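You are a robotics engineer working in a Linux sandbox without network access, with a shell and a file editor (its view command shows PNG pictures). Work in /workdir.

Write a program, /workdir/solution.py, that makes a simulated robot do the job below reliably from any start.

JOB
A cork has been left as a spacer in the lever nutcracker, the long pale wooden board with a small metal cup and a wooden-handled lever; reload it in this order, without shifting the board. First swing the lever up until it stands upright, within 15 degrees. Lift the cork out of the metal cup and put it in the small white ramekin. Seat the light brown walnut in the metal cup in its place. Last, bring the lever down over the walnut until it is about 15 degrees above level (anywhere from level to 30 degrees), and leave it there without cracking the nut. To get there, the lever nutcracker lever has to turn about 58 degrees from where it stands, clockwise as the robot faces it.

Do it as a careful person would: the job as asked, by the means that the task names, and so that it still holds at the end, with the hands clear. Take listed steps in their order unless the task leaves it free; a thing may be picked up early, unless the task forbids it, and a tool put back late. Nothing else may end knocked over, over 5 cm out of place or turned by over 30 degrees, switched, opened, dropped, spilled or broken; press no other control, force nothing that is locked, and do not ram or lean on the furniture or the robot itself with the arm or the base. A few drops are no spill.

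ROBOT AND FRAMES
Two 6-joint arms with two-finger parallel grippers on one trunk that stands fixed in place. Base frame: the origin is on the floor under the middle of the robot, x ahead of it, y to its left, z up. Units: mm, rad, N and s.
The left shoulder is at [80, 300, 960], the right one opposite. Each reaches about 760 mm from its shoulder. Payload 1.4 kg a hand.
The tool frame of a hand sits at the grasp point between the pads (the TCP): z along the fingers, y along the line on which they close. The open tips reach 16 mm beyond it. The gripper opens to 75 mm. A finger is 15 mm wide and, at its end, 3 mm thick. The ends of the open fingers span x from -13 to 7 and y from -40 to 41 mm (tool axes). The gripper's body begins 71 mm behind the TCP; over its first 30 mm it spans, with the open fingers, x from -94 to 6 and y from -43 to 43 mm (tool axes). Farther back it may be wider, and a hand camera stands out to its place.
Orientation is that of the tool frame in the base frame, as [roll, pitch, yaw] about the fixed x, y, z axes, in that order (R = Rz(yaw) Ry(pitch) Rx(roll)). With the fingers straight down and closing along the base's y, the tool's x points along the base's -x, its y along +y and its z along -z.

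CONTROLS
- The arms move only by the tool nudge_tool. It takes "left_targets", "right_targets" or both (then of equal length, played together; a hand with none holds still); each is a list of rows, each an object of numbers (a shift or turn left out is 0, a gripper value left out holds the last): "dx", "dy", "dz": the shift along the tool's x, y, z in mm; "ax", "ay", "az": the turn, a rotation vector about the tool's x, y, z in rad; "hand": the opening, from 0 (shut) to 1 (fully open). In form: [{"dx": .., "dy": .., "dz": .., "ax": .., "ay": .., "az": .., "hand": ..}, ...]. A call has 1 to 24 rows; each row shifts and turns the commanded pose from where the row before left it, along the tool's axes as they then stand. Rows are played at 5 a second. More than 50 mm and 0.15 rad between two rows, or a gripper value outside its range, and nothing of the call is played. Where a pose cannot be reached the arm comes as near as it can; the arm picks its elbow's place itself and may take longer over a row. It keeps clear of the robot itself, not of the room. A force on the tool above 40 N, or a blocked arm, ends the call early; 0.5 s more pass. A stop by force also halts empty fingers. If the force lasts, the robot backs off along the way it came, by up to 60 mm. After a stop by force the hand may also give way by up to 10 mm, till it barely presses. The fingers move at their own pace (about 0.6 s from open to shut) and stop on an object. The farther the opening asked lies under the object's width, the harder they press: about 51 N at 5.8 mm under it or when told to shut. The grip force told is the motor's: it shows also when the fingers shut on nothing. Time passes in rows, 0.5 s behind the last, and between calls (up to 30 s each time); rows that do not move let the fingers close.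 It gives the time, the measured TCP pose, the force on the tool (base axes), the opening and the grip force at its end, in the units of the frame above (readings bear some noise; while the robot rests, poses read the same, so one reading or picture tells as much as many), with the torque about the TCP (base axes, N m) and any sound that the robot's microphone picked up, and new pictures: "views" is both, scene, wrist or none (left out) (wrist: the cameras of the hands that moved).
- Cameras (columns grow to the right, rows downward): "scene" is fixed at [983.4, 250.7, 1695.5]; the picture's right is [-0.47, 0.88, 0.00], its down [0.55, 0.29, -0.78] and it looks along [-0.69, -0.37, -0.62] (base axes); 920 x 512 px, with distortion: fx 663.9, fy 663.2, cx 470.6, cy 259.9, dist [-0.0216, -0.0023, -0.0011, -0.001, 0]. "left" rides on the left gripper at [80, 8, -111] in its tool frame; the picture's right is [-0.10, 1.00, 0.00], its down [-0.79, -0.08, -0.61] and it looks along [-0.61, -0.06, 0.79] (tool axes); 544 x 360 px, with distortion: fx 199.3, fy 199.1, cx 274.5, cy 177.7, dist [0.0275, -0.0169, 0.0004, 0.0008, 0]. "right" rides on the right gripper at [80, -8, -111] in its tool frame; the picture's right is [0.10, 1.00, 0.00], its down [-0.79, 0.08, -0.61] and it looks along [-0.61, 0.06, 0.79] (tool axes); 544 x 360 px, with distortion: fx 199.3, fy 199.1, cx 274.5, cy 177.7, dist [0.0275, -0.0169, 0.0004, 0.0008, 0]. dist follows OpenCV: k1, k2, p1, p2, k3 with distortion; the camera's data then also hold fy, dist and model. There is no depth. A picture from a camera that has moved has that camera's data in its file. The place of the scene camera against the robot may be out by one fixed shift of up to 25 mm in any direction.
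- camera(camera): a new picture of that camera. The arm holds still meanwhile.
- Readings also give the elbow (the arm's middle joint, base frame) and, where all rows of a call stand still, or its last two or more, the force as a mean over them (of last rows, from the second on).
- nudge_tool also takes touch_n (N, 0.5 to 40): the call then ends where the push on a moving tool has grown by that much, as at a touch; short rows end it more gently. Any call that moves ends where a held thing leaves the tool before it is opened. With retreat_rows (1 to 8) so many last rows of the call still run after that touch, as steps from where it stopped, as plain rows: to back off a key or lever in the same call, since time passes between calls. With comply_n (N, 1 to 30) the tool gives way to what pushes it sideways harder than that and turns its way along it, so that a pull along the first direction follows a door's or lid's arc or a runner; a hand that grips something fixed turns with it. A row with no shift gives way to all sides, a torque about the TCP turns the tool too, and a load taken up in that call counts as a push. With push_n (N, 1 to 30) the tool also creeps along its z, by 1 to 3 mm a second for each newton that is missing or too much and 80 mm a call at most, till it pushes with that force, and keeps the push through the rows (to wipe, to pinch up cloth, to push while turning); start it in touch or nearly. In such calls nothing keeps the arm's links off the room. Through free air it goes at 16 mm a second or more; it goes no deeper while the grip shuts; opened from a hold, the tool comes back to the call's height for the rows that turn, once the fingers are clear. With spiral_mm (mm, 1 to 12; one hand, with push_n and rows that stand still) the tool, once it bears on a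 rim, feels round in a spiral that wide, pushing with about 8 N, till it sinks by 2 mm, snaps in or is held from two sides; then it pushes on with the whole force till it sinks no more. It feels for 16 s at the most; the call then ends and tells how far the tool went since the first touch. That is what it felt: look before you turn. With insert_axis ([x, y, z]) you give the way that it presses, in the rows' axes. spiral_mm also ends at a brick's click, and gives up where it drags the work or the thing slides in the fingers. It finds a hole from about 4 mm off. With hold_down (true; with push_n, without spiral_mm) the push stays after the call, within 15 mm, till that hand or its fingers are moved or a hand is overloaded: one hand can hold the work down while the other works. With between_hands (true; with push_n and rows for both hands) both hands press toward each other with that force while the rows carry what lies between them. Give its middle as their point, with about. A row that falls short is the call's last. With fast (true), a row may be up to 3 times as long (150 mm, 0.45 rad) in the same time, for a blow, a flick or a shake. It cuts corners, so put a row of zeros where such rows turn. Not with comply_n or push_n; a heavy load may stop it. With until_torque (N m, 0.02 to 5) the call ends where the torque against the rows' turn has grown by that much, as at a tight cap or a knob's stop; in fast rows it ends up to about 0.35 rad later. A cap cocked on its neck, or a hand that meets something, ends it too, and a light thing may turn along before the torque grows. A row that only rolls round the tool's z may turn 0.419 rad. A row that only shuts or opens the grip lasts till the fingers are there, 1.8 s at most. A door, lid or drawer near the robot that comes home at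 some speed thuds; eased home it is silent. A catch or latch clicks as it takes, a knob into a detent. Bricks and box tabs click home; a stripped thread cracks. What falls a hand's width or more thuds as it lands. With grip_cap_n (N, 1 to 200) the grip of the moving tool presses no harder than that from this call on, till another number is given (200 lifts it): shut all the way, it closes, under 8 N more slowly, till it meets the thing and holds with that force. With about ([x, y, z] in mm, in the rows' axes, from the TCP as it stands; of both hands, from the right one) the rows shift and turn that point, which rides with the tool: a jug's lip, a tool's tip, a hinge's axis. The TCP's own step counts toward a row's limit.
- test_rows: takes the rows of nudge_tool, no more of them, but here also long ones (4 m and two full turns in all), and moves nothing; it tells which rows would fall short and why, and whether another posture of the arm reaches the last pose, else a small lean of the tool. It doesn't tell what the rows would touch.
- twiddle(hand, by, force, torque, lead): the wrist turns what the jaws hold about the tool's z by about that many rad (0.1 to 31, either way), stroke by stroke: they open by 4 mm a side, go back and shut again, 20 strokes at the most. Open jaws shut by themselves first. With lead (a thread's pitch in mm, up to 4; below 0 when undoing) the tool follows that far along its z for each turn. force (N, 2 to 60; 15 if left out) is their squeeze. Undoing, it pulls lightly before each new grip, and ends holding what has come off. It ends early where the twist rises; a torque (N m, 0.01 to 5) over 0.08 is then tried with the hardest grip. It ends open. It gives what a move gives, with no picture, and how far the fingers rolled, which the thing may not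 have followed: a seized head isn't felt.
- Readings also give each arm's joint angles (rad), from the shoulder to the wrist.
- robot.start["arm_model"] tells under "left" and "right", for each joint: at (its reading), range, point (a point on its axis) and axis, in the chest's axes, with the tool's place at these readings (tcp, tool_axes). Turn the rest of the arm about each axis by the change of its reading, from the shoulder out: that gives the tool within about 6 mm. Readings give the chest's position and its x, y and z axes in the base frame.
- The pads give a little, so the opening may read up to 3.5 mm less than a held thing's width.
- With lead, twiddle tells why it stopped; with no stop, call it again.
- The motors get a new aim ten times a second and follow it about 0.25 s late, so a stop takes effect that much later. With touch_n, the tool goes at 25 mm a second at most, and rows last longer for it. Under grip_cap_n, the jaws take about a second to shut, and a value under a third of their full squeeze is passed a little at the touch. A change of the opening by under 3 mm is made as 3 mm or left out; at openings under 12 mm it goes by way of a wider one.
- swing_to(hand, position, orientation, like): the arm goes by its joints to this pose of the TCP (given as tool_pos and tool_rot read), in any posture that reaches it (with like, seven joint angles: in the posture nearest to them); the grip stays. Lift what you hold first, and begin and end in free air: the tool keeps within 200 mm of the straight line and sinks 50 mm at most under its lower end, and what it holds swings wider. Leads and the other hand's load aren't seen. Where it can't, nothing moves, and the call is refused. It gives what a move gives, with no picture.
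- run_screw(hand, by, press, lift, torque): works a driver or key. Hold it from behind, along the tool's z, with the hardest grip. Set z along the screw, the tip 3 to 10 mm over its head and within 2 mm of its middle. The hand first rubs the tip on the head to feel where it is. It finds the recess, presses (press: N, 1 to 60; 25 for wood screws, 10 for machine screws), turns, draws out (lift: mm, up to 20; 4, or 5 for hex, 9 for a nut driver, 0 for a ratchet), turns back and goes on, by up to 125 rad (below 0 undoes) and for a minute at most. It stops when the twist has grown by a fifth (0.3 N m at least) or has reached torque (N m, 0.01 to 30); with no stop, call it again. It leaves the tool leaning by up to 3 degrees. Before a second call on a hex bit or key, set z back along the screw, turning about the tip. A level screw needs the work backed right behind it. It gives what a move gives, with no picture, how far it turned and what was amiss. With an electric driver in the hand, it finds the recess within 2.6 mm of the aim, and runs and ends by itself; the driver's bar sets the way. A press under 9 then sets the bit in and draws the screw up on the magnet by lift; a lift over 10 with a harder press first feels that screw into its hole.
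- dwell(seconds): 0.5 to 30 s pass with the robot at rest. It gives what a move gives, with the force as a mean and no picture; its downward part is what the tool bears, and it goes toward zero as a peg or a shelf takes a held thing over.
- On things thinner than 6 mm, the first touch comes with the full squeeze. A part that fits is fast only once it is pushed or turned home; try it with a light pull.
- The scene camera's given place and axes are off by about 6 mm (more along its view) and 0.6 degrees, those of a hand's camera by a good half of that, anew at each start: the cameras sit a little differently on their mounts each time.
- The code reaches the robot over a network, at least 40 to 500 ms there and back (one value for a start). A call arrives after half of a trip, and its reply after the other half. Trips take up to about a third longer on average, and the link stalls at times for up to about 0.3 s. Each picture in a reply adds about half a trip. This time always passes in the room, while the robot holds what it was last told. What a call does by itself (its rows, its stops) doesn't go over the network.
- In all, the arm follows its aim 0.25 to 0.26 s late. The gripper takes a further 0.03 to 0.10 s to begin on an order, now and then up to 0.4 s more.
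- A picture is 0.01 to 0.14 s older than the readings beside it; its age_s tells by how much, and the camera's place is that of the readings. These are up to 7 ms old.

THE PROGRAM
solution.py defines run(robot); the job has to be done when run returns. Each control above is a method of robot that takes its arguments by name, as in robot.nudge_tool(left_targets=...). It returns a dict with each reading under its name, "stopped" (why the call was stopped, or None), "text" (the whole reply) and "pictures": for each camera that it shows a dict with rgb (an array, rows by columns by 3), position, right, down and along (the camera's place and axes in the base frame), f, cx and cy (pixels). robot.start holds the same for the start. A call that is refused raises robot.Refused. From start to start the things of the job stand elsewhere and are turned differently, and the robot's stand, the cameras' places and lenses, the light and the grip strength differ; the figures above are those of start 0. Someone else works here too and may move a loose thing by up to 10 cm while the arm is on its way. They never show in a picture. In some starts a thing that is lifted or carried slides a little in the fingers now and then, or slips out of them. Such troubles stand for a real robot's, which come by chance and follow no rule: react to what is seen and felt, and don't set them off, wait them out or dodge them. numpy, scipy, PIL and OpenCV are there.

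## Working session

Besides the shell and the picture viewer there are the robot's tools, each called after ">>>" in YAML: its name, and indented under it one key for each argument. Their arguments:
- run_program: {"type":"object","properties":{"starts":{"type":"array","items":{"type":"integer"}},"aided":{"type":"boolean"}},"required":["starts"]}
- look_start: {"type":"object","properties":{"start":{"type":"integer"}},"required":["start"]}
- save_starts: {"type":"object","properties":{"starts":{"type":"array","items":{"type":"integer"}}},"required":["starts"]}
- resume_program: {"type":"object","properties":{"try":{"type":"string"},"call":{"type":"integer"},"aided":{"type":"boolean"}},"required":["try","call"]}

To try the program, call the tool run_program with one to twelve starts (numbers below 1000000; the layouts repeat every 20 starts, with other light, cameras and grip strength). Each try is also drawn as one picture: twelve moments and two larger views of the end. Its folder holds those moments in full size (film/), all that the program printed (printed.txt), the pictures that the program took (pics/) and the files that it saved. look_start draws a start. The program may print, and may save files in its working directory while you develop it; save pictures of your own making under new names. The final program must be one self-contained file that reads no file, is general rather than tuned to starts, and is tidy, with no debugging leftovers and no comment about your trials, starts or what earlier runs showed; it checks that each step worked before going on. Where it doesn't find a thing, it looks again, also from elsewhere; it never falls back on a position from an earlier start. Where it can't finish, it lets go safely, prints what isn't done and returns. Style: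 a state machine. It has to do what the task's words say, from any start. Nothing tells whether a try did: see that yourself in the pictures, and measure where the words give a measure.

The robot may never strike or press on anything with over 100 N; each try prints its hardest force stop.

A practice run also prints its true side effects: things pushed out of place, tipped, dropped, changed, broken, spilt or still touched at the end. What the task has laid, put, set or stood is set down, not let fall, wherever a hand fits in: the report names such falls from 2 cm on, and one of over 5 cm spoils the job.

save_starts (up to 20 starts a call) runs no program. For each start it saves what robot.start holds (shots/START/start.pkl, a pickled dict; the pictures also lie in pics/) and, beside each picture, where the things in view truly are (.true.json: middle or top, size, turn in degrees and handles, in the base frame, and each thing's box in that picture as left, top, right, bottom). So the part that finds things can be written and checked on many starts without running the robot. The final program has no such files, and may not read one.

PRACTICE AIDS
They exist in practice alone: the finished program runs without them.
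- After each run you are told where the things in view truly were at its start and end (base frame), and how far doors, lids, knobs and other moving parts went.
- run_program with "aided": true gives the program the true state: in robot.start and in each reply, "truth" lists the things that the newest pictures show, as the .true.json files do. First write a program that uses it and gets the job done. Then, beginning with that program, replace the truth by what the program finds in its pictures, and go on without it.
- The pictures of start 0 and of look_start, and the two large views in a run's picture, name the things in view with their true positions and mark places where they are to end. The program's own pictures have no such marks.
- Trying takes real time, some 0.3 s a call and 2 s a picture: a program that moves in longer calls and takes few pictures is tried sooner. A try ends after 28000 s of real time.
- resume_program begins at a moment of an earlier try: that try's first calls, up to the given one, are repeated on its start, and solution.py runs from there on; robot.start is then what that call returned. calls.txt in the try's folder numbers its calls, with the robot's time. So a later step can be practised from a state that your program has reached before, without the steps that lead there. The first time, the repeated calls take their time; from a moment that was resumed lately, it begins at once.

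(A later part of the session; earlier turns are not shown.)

View /workdir/runs/031_start522301/film.png

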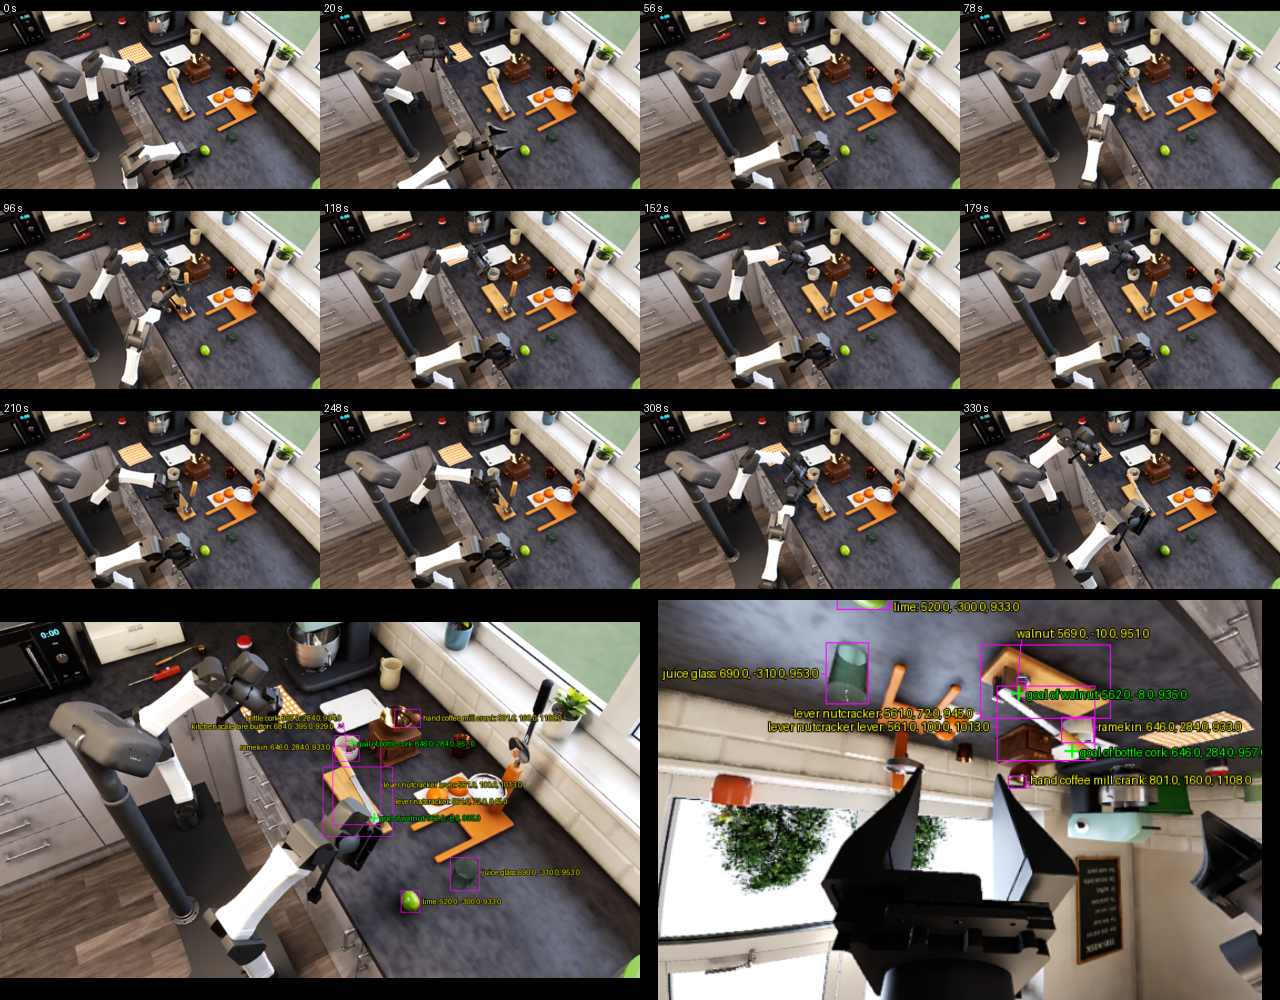

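>>> run_program:
  starts: [743513,854614,965715,176816,287917,398118,409219,510305]

```text
start 743513: the program ran to its end; ended at 357 s after 196 calls; force stops 0; side effects: none; picture: runs/032_start743513/film.png
truly, at the start (base frame, mm): lever nutcracker lever middle [560.0, -78.0, 1046.0], turned to -30.0 degrees (shut -95.0, open 6.0); bottle cork middle [560.0, -172.0, 955.0], turned 90.0 degrees; ramekin middle [518.0, 185.0, 933.0], turned -98.0 degrees; walnut middle [424.0, -307.0, 924.0], turned 68.0 degrees; nutcracker cup top [560.0, -172.0, 935.0], turned -180.0 degrees; lime middle [520.0, -464.0, 933.0], turned 90.0 degrees; lever nutcracker middle [560.0, -92.0, 945.0], turned -180.0 degrees; top baking drawer middle [587.0, 450.0, 781.0], slid to 0.0 (shut 0.0, open 430.0); bench cloth middle [498.0, 622.0, 911.0], its own corners [[607.0, 529.0, 911.0], [592.0, 726.0, 911.0], [394.0, 712.0, 911.0], [409.0, 515.0, 911.0]], 100% lying open; third baking drawer middle [586.0, 450.0, 636.0], slid to 0.0 (shut 0.0, open 430.0); medium mixing bowl middle [552.0, -327.0, 557.0], turned -94.0 degrees; juice glass middle [690.0, -474.0, 953.0], turned 90.0 degrees; bowl cupboard left door middle [390.0, -101.0, 511.0], turned to 0.0 degrees (shut 0.0, open 95.0); bowl cupboard right door middle [390.0, -499.0, 511.0], turned to 0.0 degrees (shut 0.0, open 95.0)
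truly, at the end (base frame, mm): lever nutcracker lever middle [560.0, -64.0, 1014.0], turned to -16.8 degrees (shut -95.0, open 6.0); bottle cork middle [516.0, 186.0, 934.0], turned 119.0 degrees; ramekin middle [518.0, 185.0, 933.0], turned -98.0 degrees; walnut middle [563.0, -170.0, 949.0], turned 140.0 degrees; nutcracker cup top [561.0, -172.0, 935.0], turned -180.0 degrees; lever nutcracker middle [560.0, -92.0, 945.0], turned -180.0 degrees; lime middle [520.0, -464.0, 933.0], turned 90.0 degrees; hand coffee mill crank middle [801.0, 160.0, 1108.0], turned to -0.0 degrees (shut 0.0, open 360.0)
truly, parts that move: lever nutcracker lever turns from -95 (shut) to 6 (open) degrees: -30 at the start, -94.3 to -16.8 on the way, -16.8 at the end; top baking drawer slides from 0 (shut) to 430 (open) mm: 0 at the start, 0 to 0 on the way, 0 at the end; third baking drawer slides from 0 (shut) to 430 (open) mm: 0 at the start, 0 to 0 on the way, 0 at the end; bowl cupboard left door turns from 0 (shut) to 95 (open) degrees: 0 at the start, 0 to 0 on the way, 0 at the end; bowl cupboard right door turns from 0 (shut) to 95 (open) degrees: 0 at the start, 0 to 0 on the way, 0 at the end; kitchen scale tare button slides from 0 (shut) to 2 (open) mm: -0 at the start, -0 to -0 on the way, -0 at the end; hand coffee mill crank turns from 0 (shut) to 360 (open) degrees: -0 at the start, -0 to -0 on the way, -0 at the end; lever orange press lever turns from -80 (shut) to 16 (open) degrees: -80 at the start, -80 to -80 on the way, -80 at the end

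start 854614: the program ran to its end; ended at 372 s after 201 calls; force stops 0; side effects: none; picture: runs/032_start854614/film.png
truly, at the start (base frame, mm): lever nutcracker lever middle [510.0, 86.0, 1046.0], turned to -30.0 degrees (shut -95.0, open 6.0); bottle cork middle [510.0, -8.0, 955.0], turned 90.0 degrees; ramekin middle [545.0, 375.0, 933.0], turned 92.0 degrees; walnut middle [378.0, -133.0, 924.0], turned 92.0 degrees; nutcracker cup top [510.0, -8.0, 935.0], turned 180.0 degrees; lime middle [470.0, -300.0, 933.0], turned 90.0 degrees; lever nutcracker middle [510.0, 72.0, 945.0], turned 180.0 degrees; kitchen scale tare button middle [634.0, 395.0, 929.0], slid to -0.0 (shut 0.0, open 2.0); bench cloth middle [448.0, 622.0, 911.0], its own corners [[557.0, 529.0, 911.0], [542.0, 726.0, 911.0], [344.0, 712.0, 911.0], [359.0, 515.0, 911.0]], 100% lying open; top baking drawer middle [537.0, 450.0, 781.0], slid to 0.0 (shut 0.0, open 430.0); coffee mill drawer middle [728.0, 230.0, 950.0], turned -90.0 degrees; juice glass middle [640.0, -310.0, 953.0], turned 90.0 degrees; kitchen scale middle [720.0, 450.0, 919.0], turned -90.0 degrees
truly, at the end (base frame, mm): lever nutcracker lever middle [510.0, 100.0, 1016.0], turned to -17.5 degrees (shut -95.0, open 6.0); bottle cork middle [562.0, 378.0, 934.0], turned 180.0 degrees; ramekin middle [545.0, 375.0, 933.0], turned 92.0 degrees; walnut middle [513.0, -9.0, 949.0], turned 143.0 degrees; nutcracker cup top [510.0, -8.0, 935.0], turned -180.0 degrees; lime middle [470.0, -300.0, 933.0], turned 90.0 degrees; lever nutcracker middle [510.0, 72.0, 945.0], turned -180.0 degrees; juice glass middle [640.0, -310.0, 953.0], turned 90.0 degrees; hand coffee mill crank middle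 [751.0, 160.0, 1108.0], turned to -0.0 degrees (shut 0.0, open 360.0); kitchen scale tare button middle [634.0, 395.0, 929.0], slid to -0.0 (shut 0.0, open 2.0); coffee mill drawer middle [728.0, 230.0, 950.0], turned -90.0 degrees; hand coffee mill middle [750.0, 230.0, 995.0], turned -90.0 degrees
truly, parts that move: lever nutcracker lever turns from -95 (shut) to 6 (open) degrees: -30 at the start, -94.7 to -17.5 on the way, -17.5 at the end; kitchen scale tare button slides from 0 (shut) to 2 (open) mm: -0 at the start, -0 to -0 on the way, -0 at the end; top baking drawer slides from 0 (shut) to 430 (open) mm: 0 at the start, 0 to 0 on the way, 0 at the end; hand coffee mill crank turns from 0 (shut) to 360 (open) degrees: -0 at the start, -0 to -0 on the way, -0 at the end; third baking drawer slides from 0 (shut) to 430 (open) mm: 0 at the start, 0 to 0 on the way, 0 at the end; stand mixer beater turns from 0 (shut) to 180 (open) degrees: 0 at the start, 0 to 0 on the way, 0 at the end; bowl cupboard left door turns from 0 (shut) to 95 (open) degrees: 0 at the start, 0 to 0 on the way, 0 at the end

start 965715: the program ran to its end; ended at 399 s after 207 calls; force stops 0; side effects: none; picture: runs/032_start965715/film.png
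truly, at the start (base frame, mm): lever nutcracker lever middle [560.0, 54.0, 1046.0], turned to -30.0 degrees (shut -95.0, open 6.0); bottle cork middle [560.0, -40.0, 955.0], turned 90.0 degrees; ramekin middle [581.0, 257.0, 933.0], turned -81.0 degrees; walnut middle [510.0, -240.0, 924.0], turned -13.0 degrees; nutcracker cup top [560.0, -40.0, 935.0], turned -180.0 degrees; lime middle [520.0, -332.0, 933.0], turned 90.0 degrees; lever nutcracker middle [560.0, 40.0, 945.0], turned -180.0 degrees; top baking drawer middle [587.0, 550.0, 781.0], slid to 0.0 (shut 0.0, open 430.0); juice glass middle [690.0, -342.0, 953.0], turned 90.0 degrees; bowl cupboard right door middle [390.0, -399.0, 511.0], turned to 0.0 degrees (shut 0.0, open 95.0); kitchen scale tare button middle [684.0, 495.0, 929.0], slid to -0.0 (shut 0.0, open 2.0); third baking drawer middle [586.0, 550.0, 636.0], slid to 0.0 (shut 0.0, open 430.0)
truly, at the end (base frame, mm): lever nutcracker lever middle [560.0, 68.0, 1014.0], turned to -16.9 degrees (shut -95.0, open 6.0); bottle cork middle [591.0, 255.0, 934.0], turned 150.0 degrees; ramekin middle [581.0, 257.0, 933.0], turned -81.0 degrees; walnut middle [561.0, -41.0, 949.0], turned 126.0 degrees; nutcracker cup top [560.0, -40.0, 935.0], turned -180.0 degrees; lime middle [520.0, -332.0, 933.0], turned 90.0 degrees; lever nutcracker middle [560.0, 40.0, 945.0], turned -180.0 degrees; juice glass middle [690.0, -342.0, 953.0], turned 90.0 degrees; hand coffee mill crank middle [801.0, 260.0, 1108.0], turned to -0.0 degrees (shut 0.0, open 360.0)
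truly, parts that move: lever nutcracker lever turns from -95 (shut) to 6 (open) degrees: -30 at the start, -94.6 to -16.9 on the way, -16.9 at the end; top baking drawer slides from 0 (shut) to 430 (open) mm: 0 at the start, 0 to 0 on the way, 0 at the end; bowl cupboard right door turns from 0 (shut) to 95 (open) degrees: 0 at the start, 0 to 0 on the way, 0 at the end; kitchen scale tare button slides from 0 (shut) to 2 (open) mm: -0 at the start, -0 to -0 on the way, -0 at the end; third baking drawer slides from 0 (shut) to 430 (open) mm: 0 at the start, 0 to 0 on the way, 0 at the end; hand coffee mill crank turns from 0 (shut) to 360 (open) degrees: -0 at the start, -0 to -0 on the way, -0 at the end; lever orange press lever turns from -80 (shut) to 16 (open) degrees: -80 at the start, -80 to -80 on the way, -80 at the end

start 176816: the program ran to its end; ended at 315 s after 191 calls; force stops 0; side effects: none; picture: runs/032_start176816/film.png
truly, at the start (base frame, mm): lever nutcracker lever middle [560.0, 86.0, 1046.0], turned to -29.8 degrees (shut -95.0, open 6.0); bottle cork middle [560.0, -8.0, 955.0], turned 90.0 degrees; ramekin middle [550.0, 307.0, 933.0], turned -15.0 degrees; walnut middle [449.0, -19.0, 924.0], turned 25.0 degrees; nutcracker cup top [560.0, -8.0, 935.0], turned 180.0 degrees; lime middle [520.0, -300.0, 933.0], turned 90.0 degrees; top baking drawer middle [587.0, 450.0, 781.0], slid to 0.0 (shut 0.0, open 430.0); lever nutcracker middle [560.0, 72.0, 945.0], turned 180.0 degrees; bench cloth middle [498.0, 622.0, 911.0], its own corners [[607.0, 529.0, 911.0], [592.0, 726.0, 911.0], [394.0, 712.0, 911.0], [409.0, 515.0, 911.0]], 100% lying open; juice glass middle [690.0, -310.0, 953.0], turned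 90.0 degrees; kitchen scale tare button middle [684.0, 395.0, 929.0], slid to -0.0 (shut 0.0, open 2.0); third baking drawer middle [586.0, 450.0, 636.0], slid to 0.0 (shut 0.0, open 430.0); medium mixing bowl middle [552.0, -327.0, 557.0], turned -94.0 degrees; bowl cupboard right door middle [390.0, -499.0, 511.0], turned to 0.0 degrees (shut 0.0, open 95.0); bowl cupboard left door middle [390.0, -101.0, 511.0], turned to 0.0 degrees (shut 0.0, open 95.0)
truly, at the end (base frame, mm): lever nutcracker lever middle [560.0, 100.0, 1013.0], turned to -16.6 degrees (shut -95.0, open 6.0); bottle cork middle [559.0, 307.0, 934.0], turned 160.0 degrees; ramekin middle [550.0, 307.0, 933.0], turned -15.0 degrees; walnut middle [562.0, -9.0, 949.0], turned 130.0 degrees; nutcracker cup top [560.0, -8.0, 935.0], turned -180.0 degrees; lime middle [520.0, -300.0, 933.0], turned 90.0 degrees; lever nutcracker middle [560.0, 72.0, 945.0], turned -180.0 degrees; juice glass middle [690.0, -310.0, 953.0], turned 90.0 degrees; hand coffee mill crank middle [801.0, 160.0, 1108.0], turned to -0.0 degrees (shut 0.0, open 360.0)
truly, parts that move: lever nutcracker lever turns from -95 (shut) to 6 (open) degrees: -29.8 at the start, -94 to -16.6 on the way, -16.6 at the end; top baking drawer slides from 0 (shut) to 430 (open) mm: 0 at the start, 0 to 0 on the way, 0 at the end; kitchen scale tare button slides from 0 (shut) to 2 (open) mm: -0 at the start, -0 to -0 on the way, -0 at the end; third baking drawer slides from 0 (shut) to 430 (open) mm: 0 at the start, 0 to 0 on the way, 0 at the end; bowl cupboard right door turns from 0 (shut) to 95 (open) degrees: 0 at the start, 0 to 0 on the way, 0 at the end; bowl cupboard left door turns from 0 (shut) to 95 (open) degrees: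 0 at the start, 0 to 0 on the way, 0 at the end; hand coffee mill crank turns from 0 (shut) to 360 (open) degrees: -0 at the start, -0 to -0 on the way, -0 at the end

start 287917: the program ran to its end; ended at 440 s after 254 calls; force stops 0; side effects: none; picture: runs/032_start287917/film.png
truly, at the start (base frame, mm): lever nutcracker lever middle [660.0, -62.0, 1046.0], turned to -30.0 degrees (shut -95.0, open 6.0); bottle cork middle [660.0, -156.0, 955.0], turned 90.0 degrees; ramekin middle [578.0, 213.0, 933.0], turned -138.0 degrees; walnut middle [570.0, -296.0, 924.0], turned -124.0 degrees; nutcracker cup top [660.0, -156.0, 935.0], turned -180.0 degrees; lime middle [620.0, -448.0, 933.0], turned 90.0 degrees; top baking drawer middle [687.0, 450.0, 781.0], slid to 0.0 (shut 0.0, open 430.0); lever nutcracker middle [660.0, -76.0, 945.0], turned -180.0 degrees; bench cloth middle [598.0, 622.0, 911.0], its own corners [[707.0, 529.0, 911.0], [692.0, 726.0, 911.0], [494.0, 712.0, 911.0], [509.0, 515.0, 911.0]], 100% lying open; kitchen scale tare button middle [784.0, 395.0, 929.0], slid to -0.0 (shut 0.0, open 2.0); third baking drawer middle [686.0, 450.0, 636.0], slid to 0.0 (shut 0.0, open 430.0); medium mixing bowl middle [652.0, -327.0, 557.0], turned -94.0 degrees; juice glass middle [790.0, -458.0, 953.0], turned 90.0 degrees; bowl cupboard right door middle [490.0, -499.0, 511.0], turned to 0.0 degrees (shut 0.0, open 95.0); bowl cupboard left door middle [490.0, -101.0, 511.0], turned to 0.0 degrees (shut 0.0, open 95.0)
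truly, at the end (base frame, mm): lever nutcracker lever middle [660.0, -49.0, 1017.0], turned to -18.1 degrees (shut -95.0, open 6.0); bottle cork middle [587.0, 212.0, 934.0], turned -177.0 degrees; ramekin middle [578.0, 213.0, 933.0], turned -138.0 degrees; walnut middle [664.0, -158.0, 950.0], turned -148.0 degrees; nutcracker cup top [660.0, -156.0, 935.0], turned -180.0 degrees; lever nutcracker middle [660.0, -76.0, 945.0], turned -180.0 degrees; lime middle [620.0, -448.0, 933.0], turned 90.0 degrees
truly, parts that move: lever nutcracker lever turns from -95 (shut) to 6 (open) degrees: -30 at the start, -94.4 to -18.1 on the way, -18.1 at the end; top baking drawer slides from 0 (shut) to 430 (open) mm: 0 at the start, 0 to 0 on the way, 0 at the end; kitchen scale tare button slides from 0 (shut) to 2 (open) mm: -0 at the start, -0 to -0 on the way, -0 at the end; third baking drawer slides from 0 (shut) to 430 (open) mm: 0 at the start, 0 to 0 on the way, 0 at the end; bowl cupboard right door turns from 0 (shut) to 95 (open) degrees: 0 at the start, 0 to 0 on the way, 0 at the end; bowl cupboard left door turns from 0 (shut) to 95 (open) degrees: 0 at the start, 0 to 0 on the way, 0 at the end; hand coffee mill crank turns from 0 (shut) to 360 (open) degrees: -0 at the start, -0 to -0 on the way, -0 at the end; lever orange press lever turns from -80 (shut) to 16 (open) degrees: -80 at the start, -80 to -80 on the way, -80 at the end

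start 398118: the program ran to its end; ended at 361 s after 208 calls; force stops 0; side effects: none; picture: runs/032_start398118/film.png
truly, at the start (base frame, mm): lever nutcracker lever middle [510.0, -21.0, 1046.0], turned to -30.0 degrees (shut -95.0, open 6.0); bottle cork middle [510.0, -115.0, 955.0], turned 90.0 degrees; ramekin middle [590.0, 190.0, 933.0], turned 154.0 degrees; walnut middle [413.0, -54.0, 924.0], turned 66.0 degrees; nutcracker cup top [510.0, -115.0, 935.0], turned 180.0 degrees; lime middle [470.0, -407.0, 933.0], turned 90.0 degrees; top baking drawer middle [537.0, 500.0, 781.0], slid to 0.0 (shut 0.0, open 430.0); juice glass middle [640.0, -417.0, 953.0], turned 90.0 degrees; lever nutcracker middle [510.0, -35.0, 945.0], turned 180.0 degrees; bench cloth middle [448.0, 672.0, 911.0], its own corners [[557.0, 579.0, 911.0], [542.0, 776.0, 911.0], [344.0, 762.0, 911.0], [359.0, 565.0, 911.0]], 100% lying open; coffee mill drawer middle [728.0, 280.0, 950.0], turned -90.0 degrees
truly, at the end (base frame, mm): lever nutcracker lever middle [510.0, -8.0, 1018.0], turned to -18.5 degrees (shut -95.0, open 6.0); bottle cork middle [601.0, 186.0, 934.0], turned 162.0 degrees; ramekin middle [590.0, 190.0, 933.0], turned 154.0 degrees; walnut middle [513.0, -114.0, 950.0], turned 108.0 degrees; nutcracker cup top [510.0, -115.0, 935.0], turned -180.0 degrees; lime middle [470.0, -407.0, 933.0], turned 90.0 degrees; lever nutcracker middle [510.0, -35.0, 945.0], turned -180.0 degrees; hand coffee mill crank middle [751.0, 210.0, 1108.0], turned to -0.0 degrees (shut 0.0, open 360.0); juice glass middle [640.0, -417.0, 953.0], turned 90.0 degrees; kitchen scale tare button middle [634.0, 445.0, 929.0], slid to -0.0 (shut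 0.0, open 2.0); coffee mill drawer middle [728.0, 280.0, 950.0], turned -90.0 degrees; hand coffee mill middle [750.0, 280.0, 995.0], turned -90.0 degrees
truly, parts that move: lever nutcracker lever turns from -95 (shut) to 6 (open) degrees: -30 at the start, -94.1 to -18.5 on the way, -18.5 at the end; top baking drawer slides from 0 (shut) to 430 (open) mm: 0 at the start, 0 to 0 on the way, 0 at the end; hand coffee mill crank turns from 0 (shut) to 360 (open) degrees: -0 at the start, -0 to -0 on the way, -0 at the end; kitchen scale tare button slides from 0 (shut) to 2 (open) mm: -0 at the start, -0 to -0 on the way, -0 at the end; lever orange press lever turns from -80 (shut) to 16 (open) degrees: -80 at the start, -80 to -80 on the way, -80 at the end; bowl cupboard left door turns from 0 (shut) to 95 (open) degrees: 0 at the start, 0 to 0 on the way, 0 at the end

start 409219: the program ran to its end; ended at 351 s after 195 calls; force stops 0; side effects: none; picture: runs/032_start409219/film.png
truly, at the start (base frame, mm): lever nutcracker lever middle [560.0, 130.0, 1046.0], turned to -29.9 degrees (shut -95.0, open 6.0); bottle cork middle [560.0, 36.0, 955.0], turned 90.0 degrees; ramekin middle [410.0, 258.0, 933.0], turned 130.0 degrees; walnut middle [388.0, -160.0, 924.0], turned 94.0 degrees; nutcracker cup top [560.0, 36.0, 935.0], turned -180.0 degrees; lime middle [520.0, -256.0, 933.0], turned 90.0 degrees; lever nutcracker middle [560.0, 116.0, 945.0], turned -180.0 degrees; bowl cupboard right door middle [390.0, -299.0, 511.0], turned to 0.0 degrees (shut 0.0, open 95.0); juice glass middle [690.0, -266.0, 953.0], turned 90.0 degrees; top baking drawer middle [587.0, 650.0, 781.0], slid to 0.0 (shut 0.0, open 430.0); kitchen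 scale tare button middle [684.0, 595.0, 929.0], slid to -0.0 (shut 0.0, open 2.0)
truly, at the end (base frame, mm): lever nutcracker lever middle [560.0, 144.0, 1013.0], turned to -16.5 degrees (shut -95.0, open 6.0); bottle cork middle [419.0, 256.0, 934.0], turned 147.0 degrees; ramekin middle [410.0, 258.0, 933.0], turned 130.0 degrees; walnut middle [556.0, 37.0, 949.0], turned 136.0 degrees; nutcracker cup top [560.0, 36.0, 935.0], turned 180.0 degrees; lime middle [520.0, -256.0, 933.0], turned 90.0 degrees; lever nutcracker middle [560.0, 116.0, 945.0], turned 180.0 degrees; juice glass middle [690.0, -266.0, 953.0], turned 90.0 degrees
truly, parts that move: lever nutcracker lever turns from -95 (shut) to 6 (open) degrees: -29.9 at the start, -94.7 to -16.5 on the way, -16.5 at the end; bowl cupboard right door turns from 0 (shut) to 95 (open) degrees: 0 at the start, 0 to 0 on the way, 0 at the end; top baking drawer slides from 0 (shut) to 430 (open) mm: 0 at the start, 0 to 0 on the way, 0 at the end; kitchen scale tare button slides from 0 (shut) to 2 (open) mm: -0 at the start, -0 to -0 on the way, -0 at the end; hand coffee mill crank turns from 0 (shut) to 360 (open) degrees: -0 at the start, -0 to -0 on the way, -0 at the end; lever orange press lever turns from -80 (shut) to 16 (open) degrees: -80 at the start, -80 to -80 on the way, -80 at the end

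start 510305: the simulator could not run this start; take another
```

```bash
cd /workdir && cat runs/032_*/printed.txt; cmp solution.py final_v2.py && python -c "
import cv2,numpy as np
d='runs/031_start522301/pics/'
ims=[cv2.resize(cv2.imread(d+n+'.png')[::-1,::-1],None,fx=1.5,fy=1.5,interpolation=cv2.INTER_CUBIC) for n in ['171_left','185_right','210_left','217_left']]
cv2.imwrite('v/z.png',np.vstack([np.hstack(ims[:2]),np.hstack(ims[2:])]))
"
```

```text
(no output)
```

View /workdir/v/z.png

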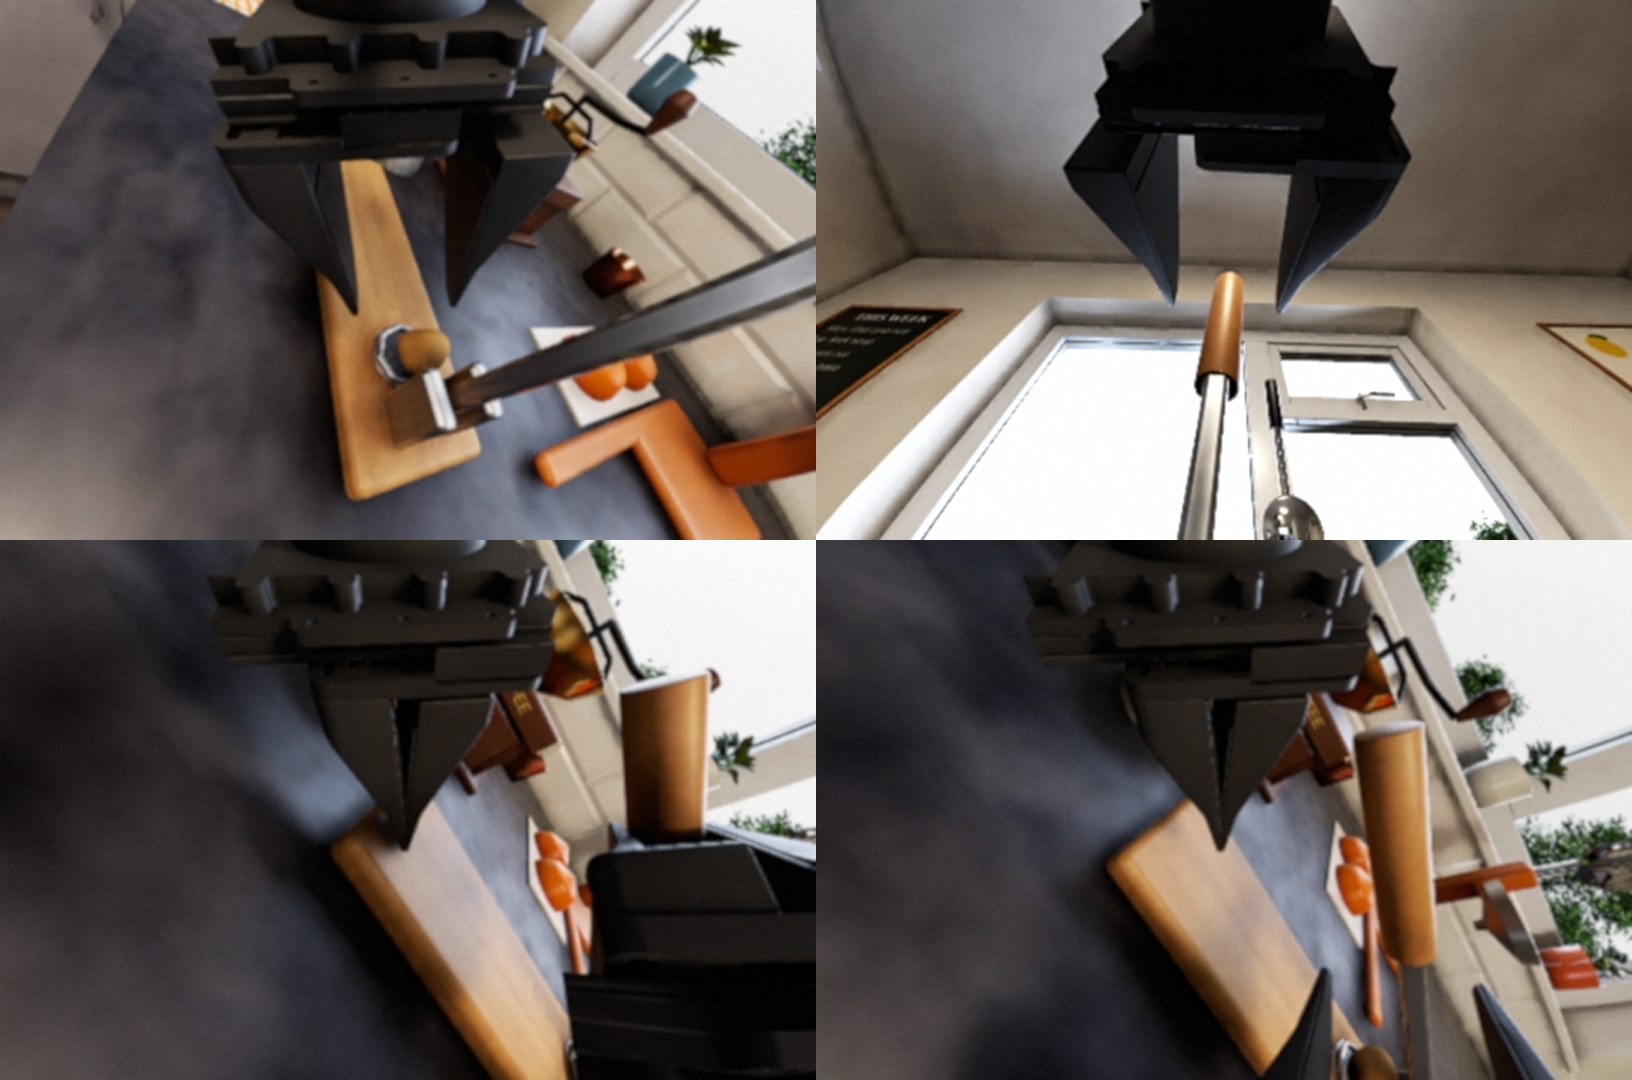

